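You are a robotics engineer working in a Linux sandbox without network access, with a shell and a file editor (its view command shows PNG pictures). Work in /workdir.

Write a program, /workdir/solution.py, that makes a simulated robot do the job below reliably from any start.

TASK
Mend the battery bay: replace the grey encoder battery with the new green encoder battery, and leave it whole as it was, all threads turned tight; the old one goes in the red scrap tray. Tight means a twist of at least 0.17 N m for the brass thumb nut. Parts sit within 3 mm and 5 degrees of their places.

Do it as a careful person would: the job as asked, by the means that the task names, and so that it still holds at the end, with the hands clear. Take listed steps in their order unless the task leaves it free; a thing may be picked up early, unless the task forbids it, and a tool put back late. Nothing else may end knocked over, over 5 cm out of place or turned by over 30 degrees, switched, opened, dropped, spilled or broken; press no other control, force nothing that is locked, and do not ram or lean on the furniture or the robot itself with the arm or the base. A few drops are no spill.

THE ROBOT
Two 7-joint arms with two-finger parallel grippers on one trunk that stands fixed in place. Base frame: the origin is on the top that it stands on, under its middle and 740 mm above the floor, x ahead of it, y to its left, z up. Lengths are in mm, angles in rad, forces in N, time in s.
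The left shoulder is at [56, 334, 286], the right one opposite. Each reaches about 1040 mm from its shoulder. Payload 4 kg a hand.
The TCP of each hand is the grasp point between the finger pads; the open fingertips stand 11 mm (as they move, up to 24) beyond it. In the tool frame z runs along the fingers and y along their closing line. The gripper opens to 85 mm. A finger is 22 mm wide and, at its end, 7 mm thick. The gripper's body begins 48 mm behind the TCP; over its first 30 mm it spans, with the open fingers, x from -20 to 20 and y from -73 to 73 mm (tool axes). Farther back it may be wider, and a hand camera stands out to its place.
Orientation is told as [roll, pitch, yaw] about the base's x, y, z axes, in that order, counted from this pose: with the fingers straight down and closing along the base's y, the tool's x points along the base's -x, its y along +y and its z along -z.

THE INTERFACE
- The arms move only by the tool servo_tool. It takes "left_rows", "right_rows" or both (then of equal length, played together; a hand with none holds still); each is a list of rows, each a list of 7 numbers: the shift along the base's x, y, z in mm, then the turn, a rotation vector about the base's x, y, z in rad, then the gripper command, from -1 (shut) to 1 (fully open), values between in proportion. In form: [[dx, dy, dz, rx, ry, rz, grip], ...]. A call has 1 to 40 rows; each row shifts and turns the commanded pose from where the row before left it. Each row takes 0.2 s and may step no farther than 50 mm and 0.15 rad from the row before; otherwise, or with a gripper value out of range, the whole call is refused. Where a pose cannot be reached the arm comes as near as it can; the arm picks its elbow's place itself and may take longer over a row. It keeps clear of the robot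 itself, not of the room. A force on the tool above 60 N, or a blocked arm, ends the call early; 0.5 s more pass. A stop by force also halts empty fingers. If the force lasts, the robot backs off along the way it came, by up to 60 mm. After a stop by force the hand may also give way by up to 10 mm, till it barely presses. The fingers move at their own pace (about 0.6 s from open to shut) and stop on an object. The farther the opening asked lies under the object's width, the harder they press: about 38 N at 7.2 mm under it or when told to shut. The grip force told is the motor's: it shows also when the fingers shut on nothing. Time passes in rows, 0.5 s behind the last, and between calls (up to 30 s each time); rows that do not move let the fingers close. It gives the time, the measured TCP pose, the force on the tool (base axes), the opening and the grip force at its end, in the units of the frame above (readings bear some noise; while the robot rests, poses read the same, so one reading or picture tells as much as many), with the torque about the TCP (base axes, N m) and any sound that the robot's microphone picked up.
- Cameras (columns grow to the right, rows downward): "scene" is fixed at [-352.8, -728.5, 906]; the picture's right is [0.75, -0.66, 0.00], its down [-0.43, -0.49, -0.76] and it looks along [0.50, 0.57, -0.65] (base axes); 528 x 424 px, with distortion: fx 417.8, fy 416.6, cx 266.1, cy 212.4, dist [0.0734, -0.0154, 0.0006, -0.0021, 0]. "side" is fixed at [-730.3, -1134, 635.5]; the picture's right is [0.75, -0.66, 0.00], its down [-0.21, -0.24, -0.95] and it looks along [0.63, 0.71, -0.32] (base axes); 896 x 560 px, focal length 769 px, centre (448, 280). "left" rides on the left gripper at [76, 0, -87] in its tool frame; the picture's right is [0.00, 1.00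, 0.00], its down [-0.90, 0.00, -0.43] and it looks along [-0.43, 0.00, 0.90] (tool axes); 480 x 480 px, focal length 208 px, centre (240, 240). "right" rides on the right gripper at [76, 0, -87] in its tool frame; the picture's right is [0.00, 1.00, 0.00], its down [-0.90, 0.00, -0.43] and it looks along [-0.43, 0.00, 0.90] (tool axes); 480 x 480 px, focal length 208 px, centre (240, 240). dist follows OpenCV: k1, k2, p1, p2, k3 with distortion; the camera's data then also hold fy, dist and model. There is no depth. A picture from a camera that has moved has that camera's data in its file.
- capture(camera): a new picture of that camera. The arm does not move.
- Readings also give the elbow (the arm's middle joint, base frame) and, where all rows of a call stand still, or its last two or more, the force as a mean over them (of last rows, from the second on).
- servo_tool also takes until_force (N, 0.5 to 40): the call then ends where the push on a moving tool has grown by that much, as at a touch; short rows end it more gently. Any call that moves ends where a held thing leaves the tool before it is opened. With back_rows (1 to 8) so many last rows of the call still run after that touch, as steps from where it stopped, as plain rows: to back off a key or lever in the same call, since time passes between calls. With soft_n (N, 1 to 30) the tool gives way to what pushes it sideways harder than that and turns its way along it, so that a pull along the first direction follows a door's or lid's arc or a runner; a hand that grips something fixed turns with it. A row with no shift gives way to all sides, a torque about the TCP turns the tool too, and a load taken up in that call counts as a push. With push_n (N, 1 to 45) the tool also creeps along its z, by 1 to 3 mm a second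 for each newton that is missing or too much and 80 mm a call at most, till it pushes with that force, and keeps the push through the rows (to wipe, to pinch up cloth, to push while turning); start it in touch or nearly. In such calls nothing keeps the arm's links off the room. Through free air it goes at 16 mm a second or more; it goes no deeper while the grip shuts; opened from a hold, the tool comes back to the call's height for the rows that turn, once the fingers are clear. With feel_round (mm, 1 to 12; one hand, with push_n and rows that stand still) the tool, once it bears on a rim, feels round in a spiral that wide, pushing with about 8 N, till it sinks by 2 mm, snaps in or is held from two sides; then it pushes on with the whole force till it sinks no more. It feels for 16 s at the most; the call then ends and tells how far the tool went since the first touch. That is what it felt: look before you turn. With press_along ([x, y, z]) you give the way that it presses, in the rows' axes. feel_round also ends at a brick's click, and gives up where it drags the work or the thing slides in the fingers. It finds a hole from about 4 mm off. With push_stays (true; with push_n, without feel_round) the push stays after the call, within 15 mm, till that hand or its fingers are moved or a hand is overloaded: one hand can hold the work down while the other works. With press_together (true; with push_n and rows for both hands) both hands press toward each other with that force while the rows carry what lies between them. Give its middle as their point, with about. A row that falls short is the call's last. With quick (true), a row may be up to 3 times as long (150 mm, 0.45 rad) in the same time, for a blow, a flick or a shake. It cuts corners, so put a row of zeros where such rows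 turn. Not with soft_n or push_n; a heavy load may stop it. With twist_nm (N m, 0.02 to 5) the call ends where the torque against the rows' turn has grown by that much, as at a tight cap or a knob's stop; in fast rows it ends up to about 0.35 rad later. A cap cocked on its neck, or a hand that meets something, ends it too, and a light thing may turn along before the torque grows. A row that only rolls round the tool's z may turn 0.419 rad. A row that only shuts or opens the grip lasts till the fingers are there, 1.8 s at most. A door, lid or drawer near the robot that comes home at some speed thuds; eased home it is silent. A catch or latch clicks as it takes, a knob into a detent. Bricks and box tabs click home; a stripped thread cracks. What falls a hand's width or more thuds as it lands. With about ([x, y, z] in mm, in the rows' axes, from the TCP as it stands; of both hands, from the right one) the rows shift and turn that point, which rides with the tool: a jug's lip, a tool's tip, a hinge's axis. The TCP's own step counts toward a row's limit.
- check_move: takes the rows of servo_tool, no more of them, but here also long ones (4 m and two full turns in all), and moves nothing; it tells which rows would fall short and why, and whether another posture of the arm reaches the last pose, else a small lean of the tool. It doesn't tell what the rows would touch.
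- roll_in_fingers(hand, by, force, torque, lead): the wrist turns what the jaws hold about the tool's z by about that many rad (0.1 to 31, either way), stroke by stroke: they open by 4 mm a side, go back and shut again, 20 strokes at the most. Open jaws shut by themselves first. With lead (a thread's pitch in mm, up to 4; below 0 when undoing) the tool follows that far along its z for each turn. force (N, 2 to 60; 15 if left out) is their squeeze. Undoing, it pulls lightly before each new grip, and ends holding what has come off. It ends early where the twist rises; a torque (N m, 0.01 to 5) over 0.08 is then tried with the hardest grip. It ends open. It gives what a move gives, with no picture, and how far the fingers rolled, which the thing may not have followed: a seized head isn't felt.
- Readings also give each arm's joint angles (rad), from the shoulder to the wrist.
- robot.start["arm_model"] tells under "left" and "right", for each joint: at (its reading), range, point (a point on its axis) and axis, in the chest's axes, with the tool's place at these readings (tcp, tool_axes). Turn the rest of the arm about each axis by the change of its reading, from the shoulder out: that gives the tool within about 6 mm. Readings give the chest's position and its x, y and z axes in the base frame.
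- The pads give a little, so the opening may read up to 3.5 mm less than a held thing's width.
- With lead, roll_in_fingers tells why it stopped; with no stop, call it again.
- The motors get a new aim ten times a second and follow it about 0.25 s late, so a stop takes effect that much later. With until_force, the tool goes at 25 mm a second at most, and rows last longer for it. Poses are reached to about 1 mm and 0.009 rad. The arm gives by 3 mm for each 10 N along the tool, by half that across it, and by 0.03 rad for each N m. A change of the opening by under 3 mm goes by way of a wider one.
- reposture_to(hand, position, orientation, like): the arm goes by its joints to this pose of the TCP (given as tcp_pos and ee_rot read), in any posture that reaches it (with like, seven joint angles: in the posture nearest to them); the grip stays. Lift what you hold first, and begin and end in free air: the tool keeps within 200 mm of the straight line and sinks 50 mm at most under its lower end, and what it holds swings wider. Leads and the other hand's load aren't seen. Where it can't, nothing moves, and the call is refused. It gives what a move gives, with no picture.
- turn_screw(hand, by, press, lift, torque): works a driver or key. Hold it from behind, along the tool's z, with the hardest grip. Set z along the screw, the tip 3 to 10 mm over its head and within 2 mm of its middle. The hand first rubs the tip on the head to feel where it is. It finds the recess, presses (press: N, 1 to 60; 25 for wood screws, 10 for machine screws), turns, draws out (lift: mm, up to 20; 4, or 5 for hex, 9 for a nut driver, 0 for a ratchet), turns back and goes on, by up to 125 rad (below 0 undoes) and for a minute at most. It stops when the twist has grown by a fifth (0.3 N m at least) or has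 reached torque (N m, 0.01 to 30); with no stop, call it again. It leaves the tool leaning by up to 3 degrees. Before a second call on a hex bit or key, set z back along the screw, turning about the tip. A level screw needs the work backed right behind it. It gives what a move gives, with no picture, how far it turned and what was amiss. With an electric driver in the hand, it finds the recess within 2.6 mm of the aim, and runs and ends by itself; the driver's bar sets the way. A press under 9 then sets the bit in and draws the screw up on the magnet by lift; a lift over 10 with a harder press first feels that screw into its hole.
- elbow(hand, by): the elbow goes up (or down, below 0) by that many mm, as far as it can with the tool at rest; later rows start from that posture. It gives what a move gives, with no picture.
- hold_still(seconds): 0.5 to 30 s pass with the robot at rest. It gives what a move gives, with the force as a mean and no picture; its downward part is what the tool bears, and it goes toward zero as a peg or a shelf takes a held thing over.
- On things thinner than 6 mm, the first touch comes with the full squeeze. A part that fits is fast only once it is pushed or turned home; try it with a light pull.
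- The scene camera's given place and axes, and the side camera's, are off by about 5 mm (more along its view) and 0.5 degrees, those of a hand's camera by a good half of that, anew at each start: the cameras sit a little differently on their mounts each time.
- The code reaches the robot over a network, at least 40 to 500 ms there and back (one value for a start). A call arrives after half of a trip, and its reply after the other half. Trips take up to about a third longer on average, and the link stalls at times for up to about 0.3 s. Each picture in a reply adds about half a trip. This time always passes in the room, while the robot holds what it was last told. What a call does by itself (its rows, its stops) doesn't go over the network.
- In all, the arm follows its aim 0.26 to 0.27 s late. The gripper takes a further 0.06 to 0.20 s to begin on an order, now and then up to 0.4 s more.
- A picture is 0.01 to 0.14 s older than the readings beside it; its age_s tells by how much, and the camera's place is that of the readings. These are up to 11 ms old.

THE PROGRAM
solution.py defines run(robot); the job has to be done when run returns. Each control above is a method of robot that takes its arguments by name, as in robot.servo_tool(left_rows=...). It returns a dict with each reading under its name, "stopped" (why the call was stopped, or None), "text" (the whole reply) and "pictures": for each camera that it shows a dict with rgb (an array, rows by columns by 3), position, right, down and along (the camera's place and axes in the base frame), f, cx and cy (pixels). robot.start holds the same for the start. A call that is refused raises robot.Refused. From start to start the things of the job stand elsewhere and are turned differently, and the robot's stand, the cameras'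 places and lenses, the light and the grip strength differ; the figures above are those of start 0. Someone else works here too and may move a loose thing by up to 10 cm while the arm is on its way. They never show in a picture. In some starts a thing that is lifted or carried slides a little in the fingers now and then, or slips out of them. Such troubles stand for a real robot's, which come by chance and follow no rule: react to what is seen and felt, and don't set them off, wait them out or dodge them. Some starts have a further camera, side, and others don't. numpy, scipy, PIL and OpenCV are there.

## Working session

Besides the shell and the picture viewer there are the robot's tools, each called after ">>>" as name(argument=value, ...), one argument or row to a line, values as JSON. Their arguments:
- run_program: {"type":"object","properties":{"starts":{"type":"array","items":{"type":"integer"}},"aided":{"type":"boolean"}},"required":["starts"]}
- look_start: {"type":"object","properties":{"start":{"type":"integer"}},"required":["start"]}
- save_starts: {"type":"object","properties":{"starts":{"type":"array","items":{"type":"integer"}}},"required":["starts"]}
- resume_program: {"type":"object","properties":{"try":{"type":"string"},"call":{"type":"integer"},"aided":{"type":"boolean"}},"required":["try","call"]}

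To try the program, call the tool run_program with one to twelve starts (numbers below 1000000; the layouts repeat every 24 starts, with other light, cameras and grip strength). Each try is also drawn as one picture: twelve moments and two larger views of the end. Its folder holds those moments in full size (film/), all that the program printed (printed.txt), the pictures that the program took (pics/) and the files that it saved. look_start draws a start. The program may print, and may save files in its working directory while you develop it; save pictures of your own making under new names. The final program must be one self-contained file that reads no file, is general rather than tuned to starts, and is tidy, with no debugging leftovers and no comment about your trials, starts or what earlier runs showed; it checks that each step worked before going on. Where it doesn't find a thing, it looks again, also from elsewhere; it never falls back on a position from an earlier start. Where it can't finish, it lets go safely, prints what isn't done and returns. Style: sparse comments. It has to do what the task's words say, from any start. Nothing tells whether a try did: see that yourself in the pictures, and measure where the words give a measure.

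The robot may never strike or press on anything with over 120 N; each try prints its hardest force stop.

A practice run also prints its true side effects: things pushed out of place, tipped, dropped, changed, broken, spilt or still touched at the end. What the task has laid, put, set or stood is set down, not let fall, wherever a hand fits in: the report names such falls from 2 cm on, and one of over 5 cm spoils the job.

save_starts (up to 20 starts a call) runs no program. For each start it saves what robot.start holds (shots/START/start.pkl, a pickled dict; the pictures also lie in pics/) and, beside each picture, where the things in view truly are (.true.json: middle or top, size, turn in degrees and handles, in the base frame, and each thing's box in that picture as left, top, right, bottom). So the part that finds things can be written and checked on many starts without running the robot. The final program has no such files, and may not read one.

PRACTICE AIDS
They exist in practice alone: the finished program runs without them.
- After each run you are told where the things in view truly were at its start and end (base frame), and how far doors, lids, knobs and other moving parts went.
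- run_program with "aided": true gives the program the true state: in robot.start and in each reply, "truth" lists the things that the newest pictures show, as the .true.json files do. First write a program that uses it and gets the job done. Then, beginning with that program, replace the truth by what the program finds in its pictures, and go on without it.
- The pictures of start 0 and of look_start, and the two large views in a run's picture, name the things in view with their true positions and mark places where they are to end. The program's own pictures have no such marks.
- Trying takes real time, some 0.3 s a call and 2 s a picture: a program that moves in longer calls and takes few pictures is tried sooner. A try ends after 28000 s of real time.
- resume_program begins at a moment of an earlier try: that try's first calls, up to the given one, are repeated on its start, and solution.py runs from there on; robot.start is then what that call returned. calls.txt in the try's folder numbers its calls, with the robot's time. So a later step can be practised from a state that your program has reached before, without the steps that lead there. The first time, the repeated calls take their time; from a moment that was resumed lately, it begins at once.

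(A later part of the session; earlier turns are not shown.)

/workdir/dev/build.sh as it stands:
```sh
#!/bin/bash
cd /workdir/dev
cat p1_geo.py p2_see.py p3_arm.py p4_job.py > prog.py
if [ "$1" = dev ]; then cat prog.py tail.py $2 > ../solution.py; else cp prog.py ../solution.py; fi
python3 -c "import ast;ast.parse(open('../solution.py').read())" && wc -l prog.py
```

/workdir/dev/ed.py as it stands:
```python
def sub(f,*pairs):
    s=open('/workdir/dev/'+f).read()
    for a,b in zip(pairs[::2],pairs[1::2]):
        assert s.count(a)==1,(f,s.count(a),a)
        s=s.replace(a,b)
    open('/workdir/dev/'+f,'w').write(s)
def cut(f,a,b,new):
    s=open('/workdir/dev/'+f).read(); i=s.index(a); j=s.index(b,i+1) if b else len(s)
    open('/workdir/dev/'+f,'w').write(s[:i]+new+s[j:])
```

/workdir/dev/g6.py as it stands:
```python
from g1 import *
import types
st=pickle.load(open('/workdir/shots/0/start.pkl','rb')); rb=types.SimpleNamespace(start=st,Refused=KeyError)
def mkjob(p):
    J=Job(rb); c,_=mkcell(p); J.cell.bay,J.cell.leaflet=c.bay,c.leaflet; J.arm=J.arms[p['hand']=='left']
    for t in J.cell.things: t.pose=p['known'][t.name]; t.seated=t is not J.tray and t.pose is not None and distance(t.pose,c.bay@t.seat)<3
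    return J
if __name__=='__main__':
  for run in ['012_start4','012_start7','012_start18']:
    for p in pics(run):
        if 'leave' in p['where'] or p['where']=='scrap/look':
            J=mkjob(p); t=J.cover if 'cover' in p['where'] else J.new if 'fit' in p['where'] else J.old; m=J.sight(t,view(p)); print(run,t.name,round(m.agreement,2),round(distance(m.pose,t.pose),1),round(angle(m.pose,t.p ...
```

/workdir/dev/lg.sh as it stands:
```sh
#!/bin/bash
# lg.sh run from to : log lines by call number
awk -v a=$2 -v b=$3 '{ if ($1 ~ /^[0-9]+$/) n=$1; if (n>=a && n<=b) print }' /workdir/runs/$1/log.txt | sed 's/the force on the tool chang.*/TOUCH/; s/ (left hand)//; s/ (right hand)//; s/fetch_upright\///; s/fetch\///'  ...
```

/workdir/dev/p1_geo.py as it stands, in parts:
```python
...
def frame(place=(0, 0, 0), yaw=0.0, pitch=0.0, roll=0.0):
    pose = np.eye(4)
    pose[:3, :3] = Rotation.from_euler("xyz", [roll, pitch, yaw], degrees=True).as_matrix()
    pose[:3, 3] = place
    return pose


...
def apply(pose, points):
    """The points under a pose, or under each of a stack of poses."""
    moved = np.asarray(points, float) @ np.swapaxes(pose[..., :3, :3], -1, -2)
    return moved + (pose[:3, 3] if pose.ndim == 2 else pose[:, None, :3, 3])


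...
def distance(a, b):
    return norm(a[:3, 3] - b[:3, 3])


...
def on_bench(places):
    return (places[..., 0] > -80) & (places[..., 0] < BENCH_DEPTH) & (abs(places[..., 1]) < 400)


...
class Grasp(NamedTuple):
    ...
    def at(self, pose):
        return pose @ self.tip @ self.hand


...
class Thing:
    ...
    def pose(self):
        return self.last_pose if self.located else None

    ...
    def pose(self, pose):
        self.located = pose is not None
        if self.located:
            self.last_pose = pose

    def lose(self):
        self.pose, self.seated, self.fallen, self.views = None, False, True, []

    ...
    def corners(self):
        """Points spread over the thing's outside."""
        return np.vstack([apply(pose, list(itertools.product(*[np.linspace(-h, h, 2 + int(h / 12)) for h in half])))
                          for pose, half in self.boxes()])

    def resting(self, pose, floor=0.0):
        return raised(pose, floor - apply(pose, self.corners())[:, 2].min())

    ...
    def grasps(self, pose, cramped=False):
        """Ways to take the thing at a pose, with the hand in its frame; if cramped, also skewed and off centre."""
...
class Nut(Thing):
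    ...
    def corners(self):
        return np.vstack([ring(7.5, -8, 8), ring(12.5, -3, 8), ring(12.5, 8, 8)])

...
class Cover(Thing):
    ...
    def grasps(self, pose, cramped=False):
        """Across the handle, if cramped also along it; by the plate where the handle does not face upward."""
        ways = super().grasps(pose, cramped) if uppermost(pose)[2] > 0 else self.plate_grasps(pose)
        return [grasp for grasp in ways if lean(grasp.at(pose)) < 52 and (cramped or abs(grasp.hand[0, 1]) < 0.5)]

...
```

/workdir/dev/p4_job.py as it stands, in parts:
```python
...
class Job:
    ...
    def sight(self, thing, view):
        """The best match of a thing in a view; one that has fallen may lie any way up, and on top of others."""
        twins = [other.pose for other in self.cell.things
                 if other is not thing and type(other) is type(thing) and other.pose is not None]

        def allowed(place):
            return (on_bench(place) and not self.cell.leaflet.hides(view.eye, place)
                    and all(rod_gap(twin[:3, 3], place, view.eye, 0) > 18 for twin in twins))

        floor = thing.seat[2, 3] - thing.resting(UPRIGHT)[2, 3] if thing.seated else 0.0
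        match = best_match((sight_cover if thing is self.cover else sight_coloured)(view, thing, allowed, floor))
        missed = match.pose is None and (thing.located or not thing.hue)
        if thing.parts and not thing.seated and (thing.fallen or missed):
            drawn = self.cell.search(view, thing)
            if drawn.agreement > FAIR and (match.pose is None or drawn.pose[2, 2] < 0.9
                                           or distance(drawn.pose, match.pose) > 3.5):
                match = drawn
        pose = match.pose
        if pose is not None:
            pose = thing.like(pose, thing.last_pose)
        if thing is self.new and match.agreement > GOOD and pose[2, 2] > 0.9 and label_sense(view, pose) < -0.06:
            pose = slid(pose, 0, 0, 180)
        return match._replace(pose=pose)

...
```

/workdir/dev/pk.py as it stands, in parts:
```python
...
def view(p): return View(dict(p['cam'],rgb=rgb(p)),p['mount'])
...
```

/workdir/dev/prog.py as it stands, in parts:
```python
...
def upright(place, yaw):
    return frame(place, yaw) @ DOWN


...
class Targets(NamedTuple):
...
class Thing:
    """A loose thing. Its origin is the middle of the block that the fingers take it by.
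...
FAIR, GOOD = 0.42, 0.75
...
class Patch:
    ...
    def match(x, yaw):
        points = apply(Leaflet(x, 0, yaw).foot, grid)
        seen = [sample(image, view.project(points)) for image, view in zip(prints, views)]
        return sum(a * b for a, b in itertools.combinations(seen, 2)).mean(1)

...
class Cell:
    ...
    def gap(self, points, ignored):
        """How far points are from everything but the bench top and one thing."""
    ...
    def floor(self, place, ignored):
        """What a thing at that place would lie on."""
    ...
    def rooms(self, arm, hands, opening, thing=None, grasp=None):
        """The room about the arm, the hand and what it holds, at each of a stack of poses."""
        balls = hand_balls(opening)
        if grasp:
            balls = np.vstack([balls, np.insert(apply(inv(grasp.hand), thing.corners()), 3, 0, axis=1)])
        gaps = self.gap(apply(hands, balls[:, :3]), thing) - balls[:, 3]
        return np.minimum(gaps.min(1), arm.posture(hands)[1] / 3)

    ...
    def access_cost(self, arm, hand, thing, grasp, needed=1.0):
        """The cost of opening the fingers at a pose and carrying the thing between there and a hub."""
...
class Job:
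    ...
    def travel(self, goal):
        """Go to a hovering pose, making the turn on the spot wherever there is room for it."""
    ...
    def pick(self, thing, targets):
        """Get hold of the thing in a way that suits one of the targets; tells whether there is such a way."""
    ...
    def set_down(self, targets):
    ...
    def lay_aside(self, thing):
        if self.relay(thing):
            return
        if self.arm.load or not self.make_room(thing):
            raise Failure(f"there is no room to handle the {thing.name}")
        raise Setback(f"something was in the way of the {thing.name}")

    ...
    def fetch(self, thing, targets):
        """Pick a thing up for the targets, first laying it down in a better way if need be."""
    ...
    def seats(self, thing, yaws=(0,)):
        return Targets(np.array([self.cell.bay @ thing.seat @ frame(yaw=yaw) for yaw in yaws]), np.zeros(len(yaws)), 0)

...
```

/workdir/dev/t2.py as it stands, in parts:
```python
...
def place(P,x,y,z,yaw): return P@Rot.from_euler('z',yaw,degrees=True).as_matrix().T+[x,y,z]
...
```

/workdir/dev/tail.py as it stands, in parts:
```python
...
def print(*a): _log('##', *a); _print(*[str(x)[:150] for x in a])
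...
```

View /tmp/a.png

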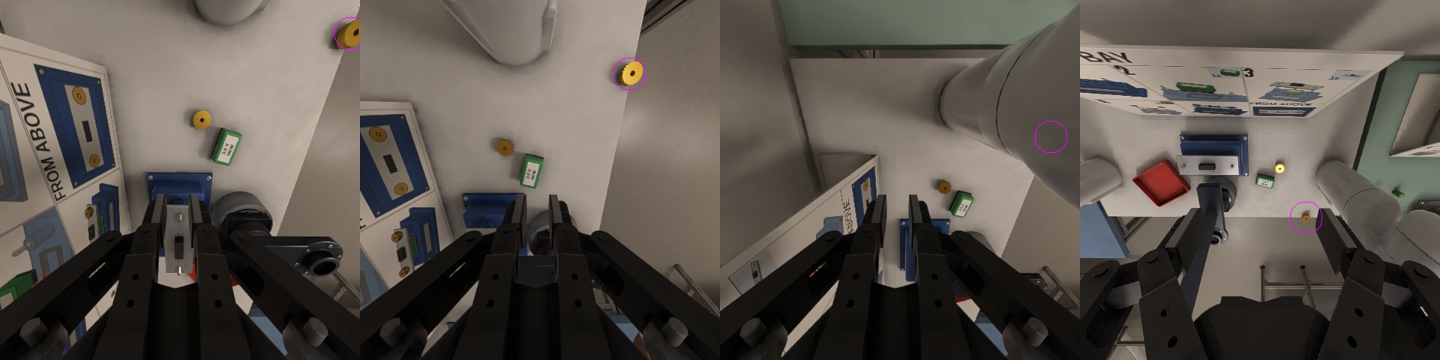

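```bash
cd /workdir/dev; export OMP_NUM_THREADS=1; python3 - <<'E'
from ed import *
sub('p1_geo.py','places[..., 0] > -80','places[..., 0] > -110')
sub('p4_job.py','''            if drawn.agreement > FAIR and (match.pose is None or drawn.pose[2, 2] < 0.9
                                           or distance(drawn.pose, match.pose) > 3.5):
''','''            if drawn.agreement > FAIR and allowed(drawn.pose[:3, 3]) and (
                    match.pose is None or drawn.pose[2, 2] < 0.9 or distance(drawn.pose, match.pose) > 3.5):
''')
E
./build.sh dev
cat > c3.py <<'E'
from g6 import *
import time
for n in (209,211,256):
    p=pic('032_start59',n); J=mkjob(p); t=J.nuts[1]; t.lose(); m=J.sight(t,view(p)); print(n,round(m.agreement,2),m.pose is not None and m.pose[:3,3].round())
p=pic('032_start59',211)
J=mkjob(p); t=J.nuts[1]; t.fallen=True
J.new.pose=None; J.nuts[0].pose=None
print('    ',*[f'{x:4d}' for x in range(-90,330,20)])
for y in range(-390,391,20):
    row=[]
    for x in range(-90,330,20):
        t.pose=t.resting(frame((x,y,0)),J.cell.floor(np.array([x,y,0.]),t).place[2])
        if J.cell.gap(apply(t.pose,t.corners()),t).min()<-2: row.append('#'); continue
        s='.'
        for cr in (False,True):
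            ok=[a.name[0] for a in J.arms if any(J.cell.access_cost(a,g.at(t.pose),t,g,-3 if cr else 1)<np.inf for g in (lambda G:[g for g,r in zip(G,J.cell.rooms(a,np.array([g.at(t.pose) for g in G]),37,t)) if r>-3])(list(t.grasps(t.pose,cr))))]
            if ok: s=''.join(ok); s=s if cr else s.upper(); break
        row.append(s)
    print(f'{y:4d}',*[f'{s:>4}' for s in row],flush=True)
E
time python3 c3.py
```

```text
1714 prog.py
209 0.84 [ -91. -272.    8.]
211 0.87 [ -94. -274.    8.]
256 0.61 [120. -64.  94.]
      -90  -70  -50  -30  -10   10   30   50   70   90  110  130  150  170  190  210  230  250  270  290  310
-390   RL   RL   RL    r    r    .    .    #    #    .    .    l    L    L    L    L    L    L    L    L    l
-370   RL   RL   RL    R    #    #    #    #    #    #    #    l    L    l    L    L    L    L    L    L    l
-350   RL   RL   RL   rl    #    #    #    #    #    #    #    L    L    L    L    L    L    l    L    l    L
-330   RL   RL   RL    #    #    #    #    #    #    #    #    L    L    L    L    L    L    L    l    l    l
-310   RL   RL   RL    L    #    #    #    #    #    #    #    L   RL    L    L    L    L    L    l    .    .
-290   RL   RL   RL   RL    #    #    #    #    #    #    #    L   RL    L    L    l    l    .    .    .    .
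-270   RL   RL   RL   RL    L    L    l    #    #    L   RL   RL   RL    L    L    #    #    #    #    #    .
-250   RL   RL   RL   RL   RL   RL   RL   RL   RL    L    L    L    L   RL    #    #    #    #    #    #    .
-230   RL   RL   RL   RL    L   RL   RL    L    L    L   RL   RL   RL    L    #    #    #    #    #    #    .
-210   RL   RL    L   RL    L    L   RL   RL   RL   RL   RL    L    L    L    #    #    #    #    #    #    .
-190   RL   RL   RL   RL   RL    L    L   RL    L    L   RL   RL    L    L    #    #    #    #    #    #    .
-170   RL   RL   RL   RL    L    L    L   RL    L    L   RL   RL   RL    L    #    #    #    #    #    #    .
-150    L    L   RL   RL   RL    L    L   RL    L    L   RL   RL   RL    L    #    #    #    #    #    #    #
-130    L   RL   RL   RL   RL    L    L    L    L   RL   RL   RL   RL   RL    #    #    #    #    #    #    #
-110   RL    L    L    L    L   RL   RL   RL    L    L    L    L   RL   RL   rl    #    #    #    #    #    #
 -90    L    L    L    L    L    L    L    L    L    L    L    L    L   RL    L    #    #    #    #    #    #
 -70    L    L    L    L    L    L    L    l    #    L   RL   RL   RL   rl    L    #    #    #    #    #    #
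 -50    L    L    L    #    #    #    #    .    #    .    #   RL   RL   rl   rl    #    #    #    #    #    #
 -30    L    l    #    #    #    #    #    #    #    .   RL   RL   RL   RL   RL    #    #    #    #    #    #
 -10    L    .    #    #    #    #    #    #    #    #    #    #   RL   RL   RL    #    #    #    #    #    #
  10    R    .    #    #    #    #    #    #    #    #    #    #   RL   RL   RL    #    #    #    #    #    #
  30    R    r    #    #    #    #    #    #    #    .   RL   RL   RL   RL   RL    #    #    #    #    #    #
  50    R    R    R    #    #    #    #    .    #    .    #   RL   RL   RL   RL    #    #    #    #    #    #
  70    R    R    R    R    R    R   rl    r    #   RL   rl    R   RL   RL   RL    #    #    #    #    #    #
  90    R    R    R    R    R    #    #    R    R    R    R    R    R   RL   RL    #    #    #    #    #    #
 110   RL    R    R    R    R    #    #    #    R    R    R    R   RL   RL    R    #    #    #    #    #    #
 130    R   RL    R    R   RL    R    R   RL    R    R    R   RL   RL   RL    R    #    #    #    #    #    #
 150    R    R   RL    R    R    R    R   RL   rl    R    R    R   RL    R    R    #    #    #    #    #    #
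 170   RL   RL    R    R   rl    R    R    R    R    R    R   RL   RL    R    R    #    #    #    #    #    #
 190   RL   RL   RL    R    R    R    R   RL    #    #    R   RL    R    R    R    #    #    #    #    #    #
 210   RL   RL    R    R    #    #   rl   RL    #    R   RL   RL    R    R    R    #    #    #    #    #    #
 230   RL    R   RL   RL    R    #   RL    R    R    R   RL   RL   RL    R    R    R    R    R    r    r    .
 250   RL   RL   RL   RL   RL   rl   rl   rl    R    R    R    R    R    R   RL    R    R    R    R    r    r
 270   RL   RL   RL   RL   RL    R    r    #    #    R    R   RL   RL    R    R    R    R    R    R    R    r
 290   RL   RL   RL   RL    #    #    #    #    #    #    #    R   RL    R    R    R    R    R    R    R    R
 310   RL   RL   RL    R    #    #    #    #    #    #    #    R   RL   RL    R    R    R    R    R    R    R
 330   RL   RL   RL    #    #    #    #    #    #    #    #    R    R    R    R    R    R    R    R    R    R
 350   RL   RL   RL   rl    #    #    #    #    #    #    #    R    R    R    R    R    R    R    R    R    R
 370   RL   RL    L    L    #    #    #    #    #    #    #    r    R    R    R    R    R    R    R    R    r
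 390   RL   RL   RL   rl    l    .    .    #    #    .    .    r    R    R    R    R    R    R    R    R    r
real	0m48.721s
user	0m48.541s
sys	0m0.088s
```

```bash
cd /workdir/dev; cat x10.py; cat x8.py; cat fl.py
```

```text
def _drop(s, thing):
    r = np.random.default_rng(int(abs(s.arm.mount).sum() * 1e6) + len(_LOG))
    if not s.pick(thing, s.cell.spots(thing, Thing.layings[0], True)): return
    arm, bx = s.arm, s.cell.bay[0, 3]
    if thing is s.cover: p = (bx + r.uniform(-10, 10), r.uniform(-100, -80)); h = r.choice([20, 160]) + r.uniform(-25, 25)
    elif thing is s.old:
        a = r.uniform(-1.5, 1.5); p = s.tray.pose[:2, 3] + r.uniform(35, 60) * np.array([np.cos(a), np.sin(a)]); h = r.uniform(0, 180)
    else: p = (bx + r.uniform(-15, 15), r.uniform(-50, 50)); h = r.uniform(0, 180)
    s.travel(upright((*p, 152), h * arm.side))
    if thing is s.old: arm.touch(at_height(arm.pose, 85), step=5)
    if thing is s.new: arm.touch(at_height(arm.pose, 135), step=5)
    s.release(); thing.lose(); arm.rise()
def _flip(s, t):
    for _ in range(4):
        s.locate(t)
        if t.pose[2, 2] < 0: return
        _drop(s, t)
_steps = Job.steps
Job.steps = lambda s: _steps(s)[:6] + [('drop', lambda t: _flip(s, t), s.cover), _steps(s)[9]]
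_servo, _lift = Arm.servo, Job.lift
_S = dict(rng=None, left=None, n={})
def _l(s, thing, grasp):
    if _S['rng'] is None: _S['rng'] = np.random.default_rng(int(abs(s.arm.mount).sum() * 1e6))
    r = _S['rng']; n = _S['n'].get(thing.name, 0)
    _S['left'] = r.choice([r.integers(5, 8), r.integers(7, 16)]) if n < 1 and r.random() < (0.3 if thing.seated and thing is not s.old else 0.85) else None
    return _lift(s, thing, grasp)
def _sv(s, rows, **o):
    if s.load and _S['left'] is not None and not o and len(rows) > 1:
        if _S['left'] < len(rows):
            k, _S['left'] = max(int(_S['left']) - 1, 0), None
            _S['n'][s.load.name] = 1
            _log('#### DROP', s.load.name)
            g = lambda w: float(np.clip(w / 42.5 - 1, -1, 1))
            R = [[*map(float, r), g(s.opening + 8 * (i >= k))] for i, r in enumerate(rows[:k + 4])]
            s.robot.servo_tool(**{s.name + '_rows': R + [STILL + [g(s.opening + 8)]]})
            return _servo(s, [STILL])
        _S['left'] -= len(rows)
    return _servo(s, rows, **o)
Arm.servo, Job.lift = _sv, _l
_p3 = print
def print(*a):
    if 'slipped' in str(a[0]): _log('##', *a)
    else: _p3(*a)
import re,sys
for run in sys.argv[1:]:
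    L=open(f'/workdir/runs/{run}/log.txt').read().split('\n'); out=[]
    E=[int(m.group(1)) for l in L for m in [re.search(r' e(-?\d+) F',l)] if m]
    for i,l in enumerate(L):
        m=re.match(r"(\d+) t\d+ ([LR]) (\S+) p (\S+) r (\S+) q (\S+)",l)
        f=lambda m:f"{m.group(2)}({','.join(str(round(x)) for x in eval(m.group(4)))} l{round(eval(m.group(5))[1])} h{round(eval(m.group(5))[2])})"
        if m and m.group(3).endswith('take/grip') and 'lift' in L[i+1]: out.append(f'\n {m.group(1)} take'+f(m))
        elif m and m.group(3).endswith('release/grip'):
            pic=next((x for x in L[i:i+5] if 'PIC' in x),''); s=next((x for x in L[i:i+6] if ' sight' in x),'')
            out.append('put'+f(m)+' '+' '.join(x for x in pic.split()[3:] if not re.search('t(0|None)$',x))+' | '+re.sub(r'\s+',' ',s)[7:])
        elif l.startswith('##'): out.append('\n'+l[:70])
    print('==',run,'max elbow',max(E),'refused',sum('REFUSED' in l for l in L),*out)
```

```bash
cd /workdir/dev; cat > x11.py <<'E'
def _deposit(s, nut, kind):
    r = np.random.default_rng(int(abs(s.arm.mount).sum() * 1e6) + len(_LOG)); bx = s.cell.bay[0, 3]
    if s.arm.load: s.lay_aside(nut)
    for _ in range(60):
        sg = r.choice([-1, -1, -1, 1])
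        p = [(r.uniform(bx - 195, bx - 170), sg * r.uniform(70, 380)), (r.uniform(180, 320), sg * r.uniform(230, 385)),
             (r.uniform(100, 150), sg * r.uniform(270, 385)), (bx + r.uniform(40, 100), sg * r.uniform(0, 200))][kind]
        A = Thing.layings[r.choice([0, 2])] if kind else Thing.layings[0]
        fl = s.cell.floor(np.r_[p, 0], nut).place
        P = np.array([frame(fl, yaw) @ nut.resting(a) for yaw in range(0, 360, 15) for a, _ in A])
        if fl[2] > 6 or s.cell.gap(apply(P[0], nut.corners()), nut).min() < 4: continue
        T = Targets(P, np.zeros(len(P)), 45)
        if s.pick(nut, T):
            print('#### DEPOSIT', kind, np.round(p)); s.set_down(T); nut.lose(); s.travel(upright((105, -100, 152), 90 * s.arm.side)); return
    print('#### no deposit', kind)
_steps = Job.steps
def _st(s):
    S = _steps(s); n = s.nuts[0]; out = S[:5]
    for k in np.random.default_rng(int(abs(s.arms[0].pose[:3, 3]).sum() * 10)).permutation(4):
        out += [('deposit', lambda t, k=k: _deposit(s, t, k), n), ('recover', lambda t: s.fetch(t, s.seats(t, range(0, 360, 30))), n)]
    return out + [S[10]]
Job.steps = _st
E
./build.sh dev x11.py
```

```text
1714 prog.py
```

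>>> run_program(
  starts=[0,1,2,3,4,5,6,7,8,9],
  aided=true,
)

```text
start 0: the program ran to its end; ended at 459 s after 218 calls; force stops 0; side effects: none; picture: runs/033_start0/film.png
truly, at the start (base frame, mm): battery cover middle [115.0, 0.0, 87.0], turned -90.0 degrees; green encoder battery middle [43.0, -235.0, 13.0], turned -67.0 degrees; brass thumb nut middle [115.0, 56.0, 90.0], turned -90.0 degrees; brass thumb nut middle [115.0, -56.0, 90.0], turned -90.0 degrees; grey encoder battery middle [115.0, 0.0, 63.0], turned -90.0 degrees; gripper leaflet middle [214.0, -690.0, 133.0], turned -90.0 degrees; carton leaflet middle [234.0, 910.0, 133.0], turned -90.0 degrees; red tape gun middle [-86.0, 644.0, 29.0], turned 10.0 degrees
truly, at the end (base frame, mm): battery cover middle [115.0, 0.0, 87.0], turned -90.0 degrees; green encoder battery middle [43.0, -235.0, 13.0], turned -67.0 degrees; brass thumb nut middle [115.0, 56.0, 90.0], turned -90.0 degrees; brass thumb nut middle [-60.0, -379.0, 8.0], turned 69.0 degrees; grey encoder battery middle [115.0, 0.0, 63.0], turned -90.0 degrees; knurled nut middle [-60.0, -470.0, 8.0], turned -90.0 degrees; blue air fitting middle [10.0, -470.0, 13.0], turned -90.0 degrees; gripper finger middle [-135.0, -471.0, 26.0], turned 90.0 degrees; spacer bush middle [-65.0, -540.0, 8.0], turned -180.0 degrees; jaw sensor middle [5.0, -540.0, 14.0], turned -90.0 degrees; sliding jaw middle [-135.0, -543.0, 19.0], turned 90.0 degrees; brass piston middle [-205.0, -540.0, 12.0], turned -180.0 degrees; gripper leaflet middle [214.0, -690.0, 133.0], turned -90.0 degrees
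#### DEPOSIT 3 [ 191. -200.]
#### DEPOSIT 0 [ -74. -308.]
Setback: the left hand fell short of its goal
#### DEPOSIT 0 [ -60. -378.]
Setback: the left hand fell short of its goal
Setback: the left hand fell short of its goal
Setback: the left hand fell short of its goal
Setback: the left hand fell short of its goal
Setback: the left hand fell short of its goal
Setback: the left hand fell short of its goal
Setback: the left hand fell short of its goal
Setback: the left hand fell short of its goal
Setback: the left hand fell short of its goal
Setback: the left hand fell short of its goal
Setback: the left hand fell short of its goal
Setback: the left hand fell short of its goal
Setback: the left hand fell short of its goal
Setback: the left hand fell short of its goal
Setback: the left hand fell short of its goal
Stopped: too many setbacks. Not done: deposit; recover; deposit; recover; deposit; recover; refit and tighten the right thumb nut.

start 1: the program ran to its end; ended at 933 s after 413 calls; force stops 0; side effects: none; picture: runs/033_start1/film.png
truly, at the start (base frame, mm): battery cover middle [115.0, 0.0, 87.0], turned -90.0 degrees; green encoder battery middle [7.0, -244.0, 13.0], turned -95.0 degrees; brass thumb nut middle [115.0, 56.0, 90.0], turned -90.0 degrees; brass thumb nut middle [115.0, -56.0, 90.0], turned -90.0 degrees; grey encoder battery middle [115.0, 0.0, 63.0], turned -90.0 degrees; red scrap tray top [47.0, 183.0, 4.0], turned -103.0 degrees; gripper leaflet middle [214.0, -690.0, 133.0], turned -90.0 degrees; carton leaflet middle [234.0, 910.0, 133.0], turned -90.0 degrees; red tape gun middle [-86.0, 644.0, 29.0], turned 10.0 degrees
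truly, at the end (base frame, mm): battery cover middle [115.0, 0.0, 87.0], turned -90.0 degrees; green encoder battery middle [7.0, -244.0, 13.0], turned -95.0 degrees; brass thumb nut middle [115.0, 56.0, 90.0], turned -90.0 degrees; brass thumb nut middle [115.0, -56.0, 90.0], turned -4.0 degrees; grey encoder battery middle [115.0, 0.0, 63.0], turned -90.0 degrees; red scrap tray top [47.0, 183.0, 4.0], turned -103.0 degrees; gripper leaflet middle [214.0, -690.0, 133.0], turned -90.0 degrees; carton leaflet middle [234.0, 910.0, 133.0], turned -90.0 degrees; red tape gun middle [-86.0, 644.0, 29.0], turned 10.0 degrees
#### DEPOSIT 1 [ 247. -340.]
#### DEPOSIT 3 [ 169. -136.]
Setback: the right thumb nut is not where it was
Setback: the right thumb nut is not where it was
Setback: the right thumb nut is not where it was
#### DEPOSIT 0 [ -69. -216.]
#### DEPOSIT 2 [ 150. -294.]
The battery bay is mended.

start 2: the program ran to its end; ended at 492 s after 172 calls; force stops 0; side effects: pressed on the robot itself with the arm or base; pressed on wallx- with the arm or base; picture: runs/033_start2/film.png
truly, at the start (base frame, mm): battery cover middle [115.0, 0.0, 87.0], turned -90.0 degrees; green encoder battery middle [51.0, -114.0, 13.0], turned 137.0 degrees; brass thumb nut middle [115.0, 56.0, 90.0], turned -90.0 degrees; brass thumb nut middle [115.0, -56.0, 90.0], turned -90.0 degrees; grey encoder battery middle [115.0, 0.0, 63.0], turned -90.0 degrees; red scrap tray top [102.0, 207.0, 4.0], turned -85.0 degrees; gripper leaflet middle [214.0, -690.0, 133.0], turned -90.0 degrees; carton leaflet middle [234.0, 910.0, 133.0], turned -90.0 degrees; red tape gun middle [-86.0, 644.0, 29.0], turned 10.0 degrees
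truly, at the end (base frame, mm): battery cover middle [115.0, 0.0, 87.0], turned -90.0 degrees; green encoder battery middle [51.0, -114.0, 13.0], turned 137.0 degrees; brass thumb nut middle [115.0, 56.0, 90.0], turned -90.0 degrees; brass thumb nut middle [151.0, -284.0, 8.0], turned -19.0 degrees; grey encoder battery middle [115.0, 0.0, 63.0], turned -90.0 degrees; red scrap tray top [102.0, 207.0, 4.0], turned -85.0 degrees; blue air fitting middle [10.0, -470.0, 13.0], turned -90.0 degrees; jaw sensor middle [5.0, -540.0, 14.0], turned -90.0 degrees; gripper leaflet middle [211.0, -697.0, 133.0], turned -89.0 degrees; knurled nut middle [-60.0, -470.0, 8.0], turned -90.0 degrees; spacer bush middle [-65.0, -540.0, 8.0], turned -180.0 degrees; gripper finger middle [-135.0, -471.0, 26.0], turned 90.0 degrees; sliding jaw middle [-135.0, -543.0, 19.0], turned 90.0 degrees; battery leaflet middle [256.0, -89.0, 128.0], turned -88.0 degrees
#### DEPOSIT 2 [ 149. -282.]
Setback: the left hand met something
Setback: the left arm was held up
Setback: the left arm was held up
Setback: the left arm was held up
Setback: the left arm was held up
Setback: the left arm was held up
Setback: the left arm was held up
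Setback: the left arm was held up
Setback: the left arm was held up
Setback: the left arm was held up
Setback: the left arm was held up
Setback: the left arm was held up
Setback: the left arm was held up
Setback: the left arm was held up
Setback: the left arm was held up
Setback: the left arm was held up
Stopped: too many setbacks. Not done: recover; deposit; recover; deposit; recover; deposit; recover; refit and tighten the right thumb nut.

start 3: the program ran to its end; ended at 1244 s after 602 calls; force stops 0; side effects: none; picture: runs/033_start3/film.png
truly, at the start (base frame, mm): battery cover middle [115.0, 0.0, 87.0], turned -90.0 degrees; green encoder battery middle [78.0, -121.0, 13.0], turned -112.0 degrees; brass thumb nut middle [115.0, 56.0, 90.0], turned -90.0 degrees; brass thumb nut middle [115.0, -56.0, 90.0], turned -90.0 degrees; grey encoder battery middle [115.0, 0.0, 63.0], turned -90.0 degrees; red scrap tray top [11.0, 173.0, 4.0], turned -103.0 degrees; gripper leaflet middle [214.0, -690.0, 133.0], turned -90.0 degrees; carton leaflet middle [234.0, 910.0, 133.0], turned -90.0 degrees; red tape gun middle [-86.0, 644.0, 29.0], turned 10.0 degrees
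truly, at the end (base frame, mm): battery cover middle [115.0, 0.0, 87.0], turned -90.0 degrees; green encoder battery middle [78.0, -121.0, 13.0], turned -112.0 degrees; brass thumb nut middle [115.0, 56.0, 90.0], turned -90.0 degrees; brass thumb nut middle [115.0, -56.0, 90.0], turned 40.0 degrees; grey encoder battery middle [115.0, 0.0, 63.0], turned -90.0 degrees; red scrap tray top [11.0, 173.0, 4.0], turned -103.0 degrees; gripper leaflet middle [214.0, -690.0, 133.0], turned -90.0 degrees; carton leaflet middle [234.0, 910.0, 133.0], turned -90.0 degrees; red tape gun middle [-86.0, 644.0, 29.0], turned 10.0 degrees
#### DEPOSIT 1 [ 183. -233.]
#### DEPOSIT 0 [ -74. -288.]
#### DEPOSIT 3 [ 163. -189.]
#### DEPOSIT 2 [ 134. -357.]
Setback: the left hand fell short of its goal
Setback: the right thumb nut slipped out of the fingers
#### DEPOSIT 2 [ 120. -291.]
Setback: the left hand fell short of its goal
#### DEPOSIT 2 [ 133. -290.]
Setback: the right thumb nut did not come down where it should
#### DEPOSIT 2 [ 142. -364.]
Setback: the left hand fell short of its goal
The battery bay is mended.

start 4: the program ran to its end; ended at 901 s after 394 calls; force stops 0; side effects: none; picture: runs/033_start4/film.png
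truly, at the start (base frame, mm): battery cover middle [115.0, 0.0, 87.0], turned -90.0 degrees; green encoder battery middle [88.0, -133.0, 13.0], turned 97.0 degrees; brass thumb nut middle [115.0, 56.0, 90.0], turned -90.0 degrees; brass thumb nut middle [115.0, -56.0, 90.0], turned -90.0 degrees; grey encoder battery middle [115.0, 0.0, 63.0], turned -90.0 degrees; red scrap tray top [37.0, 196.0, 4.0], turned -75.0 degrees; gripper leaflet middle [214.0, -690.0, 133.0], turned -90.0 degrees; carton leaflet middle [234.0, 910.0, 133.0], turned -90.0 degrees; red tape gun middle [-86.0, 644.0, 29.0], turned 10.0 degrees
truly, at the end (base frame, mm): battery cover middle [115.0, 0.0, 87.0], turned -90.0 degrees; green encoder battery middle [88.0, -133.0, 13.0], turned 97.0 degrees; brass thumb nut middle [115.0, 56.0, 90.0], turned -90.0 degrees; brass thumb nut middle [115.0, -56.0, 90.0], turned 154.0 degrees; grey encoder battery middle [115.0, 0.0, 63.0], turned -90.0 degrees; red scrap tray top [37.0, 196.0, 4.0], turned -75.0 degrees; gripper leaflet middle [214.0, -690.0, 133.0], turned -90.0 degrees; carton leaflet middle [234.0, 910.0, 133.0], turned -90.0 degrees; red tape gun middle [-86.0, 644.0, 29.0], turned 10.0 degrees
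#### DEPOSIT 2 [ 121. -270.]
Setback: the right thumb nut is not where it was
Setback: it found no way there; nothing moved
#### DEPOSIT 0 [ -68. -142.]
#### DEPOSIT 1 [ 186. -248.]
Setback: the left hand fell short of its goal
#### DEPOSIT 3 [ 172. -150.]
The battery bay is mended.

start 5: the program ran to its end; ended at 1063 s after 474 calls; force stops 0; side effects: none; picture: runs/033_start5/film.png
truly, at the start (base frame, mm): battery cover middle [165.0, 0.0, 87.0], turned -90.0 degrees; green encoder battery middle [52.0, -230.0, 13.0], turned 96.0 degrees; brass thumb nut middle [165.0, 56.0, 90.0], turned -90.0 degrees; brass thumb nut middle [165.0, -56.0, 90.0], turned -90.0 degrees; grey encoder battery middle [165.0, 0.0, 63.0], turned -90.0 degrees; red scrap tray top [153.0, 198.0, 4.0], turned -74.0 degrees; gripper leaflet middle [264.0, -690.0, 133.0], turned -90.0 degrees; battery leaflet middle [311.0, -79.0, 128.0], turned -91.0 degrees; jaw sensor middle [55.0, -540.0, 14.0], turned -90.0 degrees; blue air fitting middle [60.0, -470.0, 13.0], turned -90.0 degrees; scrap tray middle [153.0, 198.0, 13.0], turned -74.0 degrees; spacer bush middle [-15.0, -540.0, 8.0], turned -180.0 degrees; knurled nut middle [-10.0, -470.0, 8.0], turned -90.0 degrees; sliding jaw middle [-85.0, -543.0, 19.0], turned 90.0 degrees; gripper finger middle [-85.0, -471.0, 26.0], turned 90.0 degrees
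truly, at the end (base frame, mm): battery cover middle [165.0, 0.0, 87.0], turned -90.0 degrees; green encoder battery middle [52.0, -230.0, 13.0], turned 96.0 degrees; brass thumb nut middle [165.0, 56.0, 90.0], turned -90.0 degrees; brass thumb nut middle [165.0, -56.0, 90.0], turned -29.0 degrees; grey encoder battery middle [165.0, 0.0, 63.0], turned -90.0 degrees; red scrap tray top [153.0, 198.0, 4.0], turned -74.0 degrees; gripper leaflet middle [264.0, -690.0, 133.0], turned -90.0 degrees; carton leaflet middle [284.0, 910.0, 133.0], turned -90.0 degrees; red tape gun middle [-36.0, 644.0, 29.0], turned 10.0 degrees; brown carton back top flap middle [4.0, 870.0, 11.0], turned to 0.0 degrees (shut 90.0, open 0.0); jaw sensor middle [55.0, -540.0, 14.0], turned -90.0 degrees
truly, parts that move: brown carton back top flap turns from 90 (shut) to 0 (open) degrees: 0 at the start, 0 to 0 on the way, 0 at the end
#### DEPOSIT 3 [ 210. -164.]
#### DEPOSIT 0 [ -13. -148.]
#### DEPOSIT 2 [ 121. -285.]
Setback: the right thumb nut did not come down where it should
#### DEPOSIT 2 [ 144. -361.]
Setback: the right thumb nut is not where it was
Setback: the right thumb nut is not where it was
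#### DEPOSIT 1 [299. 313.]
The battery bay is mended.

start 6: the program ran to its end; ended at 959 s after 519 calls; force stops 0; side effects: none; picture: runs/033_start6/film.png
truly, at the start (base frame, mm): battery cover middle [115.0, 0.0, 87.0], turned -90.0 degrees; green encoder battery middle [155.0, -125.0, 13.0], turned 76.0 degrees; brass thumb nut middle [115.0, 56.0, 90.0], turned -90.0 degrees; brass thumb nut middle [115.0, -56.0, 90.0], turned -90.0 degrees; grey encoder battery middle [115.0, 0.0, 63.0], turned -90.0 degrees; red scrap tray top [21.0, 170.0, 4.0], turned -118.0 degrees; gripper leaflet middle [214.0, -690.0, 133.0], turned -90.0 degrees; carton leaflet middle [234.0, 910.0, 133.0], turned -90.0 degrees; red tape gun middle [-86.0, 644.0, 29.0], turned 10.0 degrees
truly, at the end (base frame, mm): battery cover middle [115.0, 0.0, 87.0], turned -90.0 degrees; green encoder battery middle [155.0, -125.0, 13.0], turned 76.0 degrees; brass thumb nut middle [115.0, 56.0, 90.0], turned -90.0 degrees; brass thumb nut middle [115.0, -56.0, 90.0], turned 58.0 degrees; grey encoder battery middle [115.0, 0.0, 63.0], turned -90.0 degrees; red scrap tray top [21.0, 170.0, 4.0], turned -118.0 degrees; gripper leaflet middle [214.0, -690.0, 133.0], turned -90.0 degrees; carton leaflet middle [234.0, 910.0, 133.0], turned -90.0 degrees; red tape gun middle [-86.0, 644.0, 29.0], turned 10.0 degrees
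#### DEPOSIT 1 [192. 259.]
#### DEPOSIT 0 [ -76. -182.]
#### DEPOSIT 3 [ 172. -173.]
#### DEPOSIT 2 [ 118. -279.]
The battery bay is mended.

start 7: the program ran to its end; ended at 1843 s after 719 calls; force stops 0; side effects: none; picture: runs/033_start7/film.png
truly, at the start (base frame, mm): battery cover middle [115.0, 0.0, 87.0], turned -90.0 degrees; green encoder battery middle [43.0, -249.0, 13.0], turned 6.0 degrees; brass thumb nut middle [115.0, 56.0, 90.0], turned -90.0 degrees; brass thumb nut middle [115.0, -56.0, 90.0], turned -90.0 degrees; grey encoder battery middle [115.0, 0.0, 63.0], turned -90.0 degrees; red scrap tray top [59.0, 185.0, 4.0], turned -129.0 degrees; gripper leaflet middle [214.0, -690.0, 133.0], turned -90.0 degrees; carton leaflet middle [234.0, 910.0, 133.0], turned -90.0 degrees; red tape gun middle [-86.0, 644.0, 29.0], turned 10.0 degrees
truly, at the end (base frame, mm): battery cover middle [115.0, 0.0, 87.0], turned -90.0 degrees; green encoder battery middle [43.0, -249.0, 13.0], turned 6.0 degrees; brass thumb nut middle [115.0, 56.0, 90.0], turned -90.0 degrees; brass thumb nut middle [115.0, -56.0, 90.0], turned 175.0 degrees; grey encoder battery middle [115.0, 0.0, 63.0], turned -90.0 degrees; red scrap tray top [59.0, 185.0, 4.0], turned -129.0 degrees; gripper leaflet middle [214.0, -690.0, 133.0], turned -90.0 degrees; carton leaflet middle [234.0, 910.0, 133.0], turned -90.0 degrees; red tape gun middle [-86.0, 644.0, 29.0], turned 10.0 degrees
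#### DEPOSIT 1 [ 203. -284.]
Setback: the right thumb nut is not where it was
Setback: the right thumb nut is not where it was
Setback: the right thumb nut is not where it was
Setback: the right thumb nut slipped out of the fingers
#### DEPOSIT 3 [ 158. -102.]
Setback: the right thumb nut slipped out of the fingers
Setback: the right thumb nut is not where it was
Setback: the fingers did not get the right thumb nut
Setback: the right thumb nut is not where it was
#### no deposit 3
Setback: the right thumb nut is not where it was
Setback: the fingers did not get the right thumb nut
Setback: the right thumb nut is not where it was
Setback: the right thumb nut is not where it was
Setback: the right thumb nut is not where it was
Setback: the right thumb nut is not where it was
Setback: the fingers met something on their way down
Setback: the right thumb nut is not where it was
Setback: the right thumb nut is not where it was
Setback: the right thumb nut is not where it was
Setback: the fingers did not get the right thumb nut
Setback: the right thumb nut is not where it was
Setback: the right thumb nut is not where it was
Setback: the right thumb nut is not where it was
Setback: the right thumb nut slipped out of the fingers
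#### DEPOSIT 0 [ -56. -122.]
#### DEPOSIT 2 [ 145. -288.]
Setback: the right thumb nut slipped out of the fingers
Setback: the right thumb nut slipped out of the fingers
The battery bay is mended.

start 8: the program ran to its end; ended at 1288 s after 623 calls; force stops 0; side effects: none; picture: runs/033_start8/film.png
truly, at the start (base frame, mm): battery cover middle [115.0, 0.0, 87.0], turned -90.0 degrees; green encoder battery middle [77.0, -146.0, 13.0], turned 113.0 degrees; brass thumb nut middle [115.0, 56.0, 90.0], turned -90.0 degrees; brass thumb nut middle [115.0, -56.0, 90.0], turned -90.0 degrees; grey encoder battery middle [115.0, 0.0, 63.0], turned -90.0 degrees; red scrap tray top [43.0, 182.0, 4.0], turned -66.0 degrees; gripper leaflet middle [214.0, -690.0, 133.0], turned -90.0 degrees; carton leaflet middle [234.0, 910.0, 133.0], turned -90.0 degrees; red tape gun middle [-86.0, 644.0, 29.0], turned 10.0 degrees
truly, at the end (base frame, mm): battery cover middle [115.0, 0.0, 87.0], turned -90.0 degrees; green encoder battery middle [77.0, -146.0, 13.0], turned 113.0 degrees; brass thumb nut middle [115.0, 56.0, 90.0], turned -90.0 degrees; brass thumb nut middle [115.0, -56.0, 90.0], turned 149.0 degrees; grey encoder battery middle [115.0, 0.0, 63.0], turned -90.0 degrees; red scrap tray top [43.0, 183.0, 4.0], turned -66.0 degrees; gripper leaflet middle [214.0, -690.0, 133.0], turned -90.0 degrees; carton leaflet middle [234.0, 910.0, 133.0], turned -90.0 degrees; red tape gun middle [-86.0, 644.0, 29.0], turned 10.0 degrees
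#### DEPOSIT 1 [201. 351.]
#### DEPOSIT 0 [-66. 341.]
Setback: the right hand fell short of its goal
#### DEPOSIT 0 [ -78. -272.]
#### DEPOSIT 3 [ 158. -191.]
#### DEPOSIT 2 [ 145. -274.]
Setback: the right thumb nut did not come down where it should
#### DEPOSIT 2 [137. 364.]
Setback: the right hand fell short of its goal
#### DEPOSIT 2 [139. 270.]
The battery bay is mended.

start 9: the program ran to its end; ended at 1138 s after 485 calls; force stops 0; side effects: none; picture: runs/033_start9/film.png
truly, at the start (base frame, mm): battery cover middle [115.0, 0.0, 87.0], turned -90.0 degrees; green encoder battery middle [-1.0, -202.0, 13.0], turned -115.0 degrees; brass thumb nut middle [115.0, 56.0, 90.0], turned -90.0 degrees; brass thumb nut middle [115.0, -56.0, 90.0], turned -90.0 degrees; grey encoder battery middle [115.0, 0.0, 63.0], turned -90.0 degrees; red scrap tray top [74.0, 189.0, 4.0], turned -65.0 degrees; gripper leaflet middle [214.0, -690.0, 133.0], turned -90.0 degrees; carton leaflet middle [234.0, 910.0, 133.0], turned -90.0 degrees; red tape gun middle [-86.0, 644.0, 29.0], turned 10.0 degrees
truly, at the end (base frame, mm): battery cover middle [115.0, 0.0, 87.0], turned -90.0 degrees; green encoder battery middle [-1.0, -202.0, 13.0], turned -115.0 degrees; brass thumb nut middle [115.0, 56.0, 90.0], turned -90.0 degrees; brass thumb nut middle [115.0, -56.0, 90.0], turned 15.0 degrees; grey encoder battery middle [115.0, 0.0, 63.0], turned -90.0 degrees; red scrap tray top [74.0, 189.0, 4.0], turned -65.0 degrees; gripper leaflet middle [214.0, -690.0, 133.0], turned -90.0 degrees; carton leaflet middle [234.0, 910.0, 133.0], turned -90.0 degrees; red tape gun middle [-86.0, 644.0, 29.0], turned 10.0 degrees
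#### DEPOSIT 2 [ 146. -292.]
#### DEPOSIT 1 [ 285. -268.]
Setback: the right thumb nut is not where it was
Setback: the right thumb nut is not where it was
Setback: the right thumb nut is not where it was
#### DEPOSIT 0 [ -61. -286.]
#### DEPOSIT 3 [162. -93.]
The battery bay is mended.
```

```bash
cd /workdir/dev; grep -n "##" ../runs/033_start2/log.txt | head -4; N=$(grep -B3 -m1 "met something" ../runs/033_start2/log.txt | grep -oE '^[0-9]+' | tail -1); ./lg.sh 033_start2 $((N-26)) $((N+5)) 400 | sed 's/<lambda>\///; s/ \(cov\|gre\|red\|scr\)\[[^ ]*//g; s/pick\/take\///' | cut -c1-260
```

```text
151:## #### DEPOSIT 2 [ 149. -282.]
190:## Setback: the left hand met something
193:## Setback: the left arm was held up
195:## Setback: the left arm was held up
128 t306 L _deposit/set_down/carry/travel/glide/move p 115.2,1.9,152.5 r 0.1,0.1,149.8 q -0.1,0.0,0.8,-0.9 e94 F -0.1,-0.2,-0.4 T -0.04,0.01,-0.02 w 23.2 
129 t310 L _deposit/set_down/carry/travel/swing p 115.4,0.5,152.3 r -0.2,-0.1,105.0 q -0.0,0.0,0.8,-0.1 e88 F 0.3,0.0,0.3 T -0.01,0.00,0.02 w 23.2 
130 t311 L _deposit/set_down/carry/travel/glide/move p 122.2,-81.1,152.4 r 0.2,10.5,105.0 q -0.0,0.1,0.6,-0.2 e89 F 0.5,0.1,0.0 T -0.02,0.00,-0.02 w 23.2 
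131 t313 L _deposit/set_down/carry/travel/glide/move p 129.2,-162.4,151.5 r -0.2,20.9,105.0 q 0.0,0.1,0.4,-0.3 e80 F 0.8,-0.7,-1.2 T 0.01,0.03,0.02 w 23.2 
132 t314 L _deposit/set_down/carry/travel/glide/move p 135.9,-231.6,151.6 r 0.3,30.0,104.9 q 0.1,0.2,0.2,-0.3 e75 F 0.1,1.1,-0.7 T 0.02,0.01,0.01 w 23.2 
133 _deposit/set_down/look PIC bra[115,56,90]y-90.0t0 bra[138,-239,132]y-8.0t1
     sight green battery 0.0 0.3s
     sight scrap tray 0.0 0.0s
134 t317 L _deposit/set_down/move p 142.1,-255.3,60.1 r -0.1,30.3,104.8 q 0.1,0.2,0.0,-0.3 e68 F -0.6,-0.6,-0.1 T -0.02,0.01,-0.01 w 23.2 
135 t322 L _deposit/set_down/touch p 148.9,-272.0,27.8 r -0.2,30.2,105.2 q 0.1,0.2,-0.0,-0.3 e70 F 0.3,-1.0,0.3 T 0.02,-0.03,-0.01 w 23.2 STOP row 22: TOUCH
136 t323 L _deposit/set_down/release/grip p 149.2,-272.1,27.7 r -0.1,30.2,105.3 q 0.1,0.2,-0.0,-0.3 e70 F -0.6,-0.3,-0.2 T 0.00,0.02,0.02 w 36.9 
137 t325 L _deposit/set_down/rise/move p 137.3,-229.0,152.2 r -0.1,29.8,105.2 q 0.1,0.2,0.2,-0.3 e67 F 0.7,0.0,0.8 T -0.01,0.04,0.01 w 36.9 
138 _deposit/set_down/look PIC bra[115,56,90]y-90.0t0 bra[151,-280,8]y-8.0t0
     sight right thumb nut 0.91 [ 152.1 -280.5    8. ] -104.0 up [0. 0. 1.] 0.0s
139 t328 L _deposit/travel/glide/move p 127.4,-186.0,151.1 r 0.0,19.9,105.3 q 0.0,0.1,0.5,-0.3 e82 F 0.5,1.5,0.0 T 0.01,0.00,-0.01 w 36.9 
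140 t329 L _deposit/travel/glide/move p 115.4,-143.5,153.0 r -0.1,10.0,105.3 q -0.0,0.1,0.7,-0.2 e87 F 0.0,-1.2,0.1 T 0.05,-0.04,0.01 w 36.9 
141 t330 L _deposit/travel/glide/move p 105.2,-100.1,151.5 r 0.1,0.0,105.3 q -0.1,0.0,0.9,-0.2 e95 F 0.1,-0.9,0.2 T 0.00,-0.02,-0.03 w 36.9 
142 t332 L _deposit/travel/swing p 105.7,-99.9,151.6 r 0.1,-0.1,90.0 q -0.0,0.0,0.9,0.1 e88 F -0.3,0.3,0.2 T 0.00,-0.02,-0.01 w 36.9 
143 pick/locate/look_round/look PIC bra[115,56,90]y-90.0t0 bra[151,-280,8]y-8.0t0
     sight right thumb nut 0.43 [ 148.8 -262.8   12.5] -88.8 up [-1.  -0.3  0. ] 1.4s
144 t336 L pick/locate/look_round/travel/glide/move p 114.9,-120.2,170.3 r 0.0,0.1,90.1 q -0.0,0.0,1.0,0.1 e92 F -1.2,0.6,0.3 T -0.02,0.00,0.00 w 36.9 
145 pick/locate/look_round/look PIC bra[115,56,90]y-90.0t0 bra[151,-280,8]y-8.0t0
     sight right thumb nut 0.94 [ 150.  -279.3    8. ] -104.0 up [0. 0. 1.] 1.9s
146 t345 L lay_aside/relay/travel/swing p 114.3,-120.0,169.8 r -0.2,0.1,-13.9 q -0.1,0.0,1.0,1.9 e94 F 0.5,-1.1,0.4 T -0.04,-0.02,-0.03 w 36.9 
147 t346 L lay_aside/relay/travel/glide/move p 147.6,-208.1,159.7 r 0.1,8.2,-14.0 q -0.1,-0.1,1.2,2.1 e143 F 0.4,-0.2,-0.2 T -0.03,0.00,0.01 w 36.9 
148 t348 L lay_aside/relay/travel/glide/move p 175.7,-285.6,152.4 r 0.2,14.9,-14.1 q -0.1,-0.1,1.5,2.1 e185 F -0.3,0.5,0.2 T 0.08,0.01,-0.01 w 36.9 
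149 lay_aside/relay/confirm/look PIC bra[115,56,90]y-90.0t0 bra[151,-280,8]y-8.0t0
     sight right thumb nut 0.94 [ 152.1 -280.1    8. ] -104.0 up [0. 0. 1.] 1.2s
150 t354 L lay_aside/relay/move p 167.7,-284.3,66.2 r -0.3,15.0,-13.7 q -0.1,-0.1,1.3,2.1 e184 F -1.1,-0.3,-0.4 T 0.01,-0.01,0.03 w 36.9 
151 lay_aside/relay/confirm/look PIC bra[115,56,90]y-90.0t0 bra[151,-280,8]y-8.0t0
     sight right thumb nut 0.97 [ 151.8 -279.9    8. ] -104.0 up [0. 0. 1.] 1.7s
152 t358 L lay_aside/relay/descend/move p 162.2,-282.9,51.6 r 0.2,14.9,-14.1 q -0.1,-0.1,1.3,2.1 e182 F -0.7,-0.4,-0.7 T -0.02,0.00,0.01 w 36.9 
153 t360 L lay_aside/relay/descend/touch p 157.5,-280.8,28.2 r -0.3,15.1,-14.2 q -0.1,-0.1,1.2,2.1 e183 F 0.0,0.1,1.1 T 0.00,-0.03,-0.05 w 36.9 
154 t364 L lay_aside/relay/descend/move p 190.5,-412.2,116.9 r -11.3,-19.9,-57.4 q -1.3,1.3,1.1,2.2 e292 F 70.4,16.1,-24.6 T -4.16,7.57,-8.18 w 36.9 STOP row 1: the arm was blocked (upper arm on something outside); the co the left upper arm leant on something,
## Setback: the left hand met something
155 t376 L draw_back/rise/move p 118.2,-485.5,206.7 r 16.6,-40.6,-124.6 q -1.4,1.5,0.9,3.1 e294 F 66.5,-12.4,-30.8 T -3.16,5.13,-9.74 w 36.9 STOP row 1: the arm was blocked (upper arm on the other arm); the comma left hand out of reach, approached as far as th
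156 t405 L lay_aside/relay/travel/glide/tuck/swing p 118.2,-485.9,207.2 r 16.9,-40.6,-124.8 q -1.4,1.5,0.9,3.1 e294 F 68.3,-11.7,-31.2 T -3.24,5.50,-9.85 w 36.9 stopped: the arm was blocked (hand on the other arm); the commanded pose is no the left upper arm l
## Setback: the left arm was held up
157 t411 L lay_aside/relay/travel/glide/tuck/swing p 118.3,-486.1,207.3 r 17.0,-40.6,-124.9 q -1.4,1.5,0.9,3.1 e294 F 68.2,-12.5,-31.0 T -3.25,5.61,-9.87 w 36.9 stopped: the arm was blocked (hand on the other arm); the commanded pose is no the left upper arm l
## Setback: the left arm was held up
158 t417 L lay_aside/relay/travel/glide/tuck/swing p 118.3,-486.1,207.3 r 17.0,-40.6,-124.9 q -1.4,1.5,0.9,3.1 e294 F 68.8,-12.3,-30.1 T -3.24,5.60,-9.86 w 36.9 stopped: the arm was blocked (hand on the other arm); the commanded pose is no the left upper arm l
## Setback: the left arm was held up
159 t423 L lay_aside/relay/travel/glide/tuck/swing p 118.3,-486.1,207.4 r 17.0,-40.6,-124.9 q -1.4,1.5,0.9,3.1 e294 F 69.0,-12.5,-31.0 T -3.23,5.58,-9.84 w 36.9 stopped: the arm was blocked (hand on the other arm); the commanded pose is no the left upper arm l
## Setback: the left arm was held up
```

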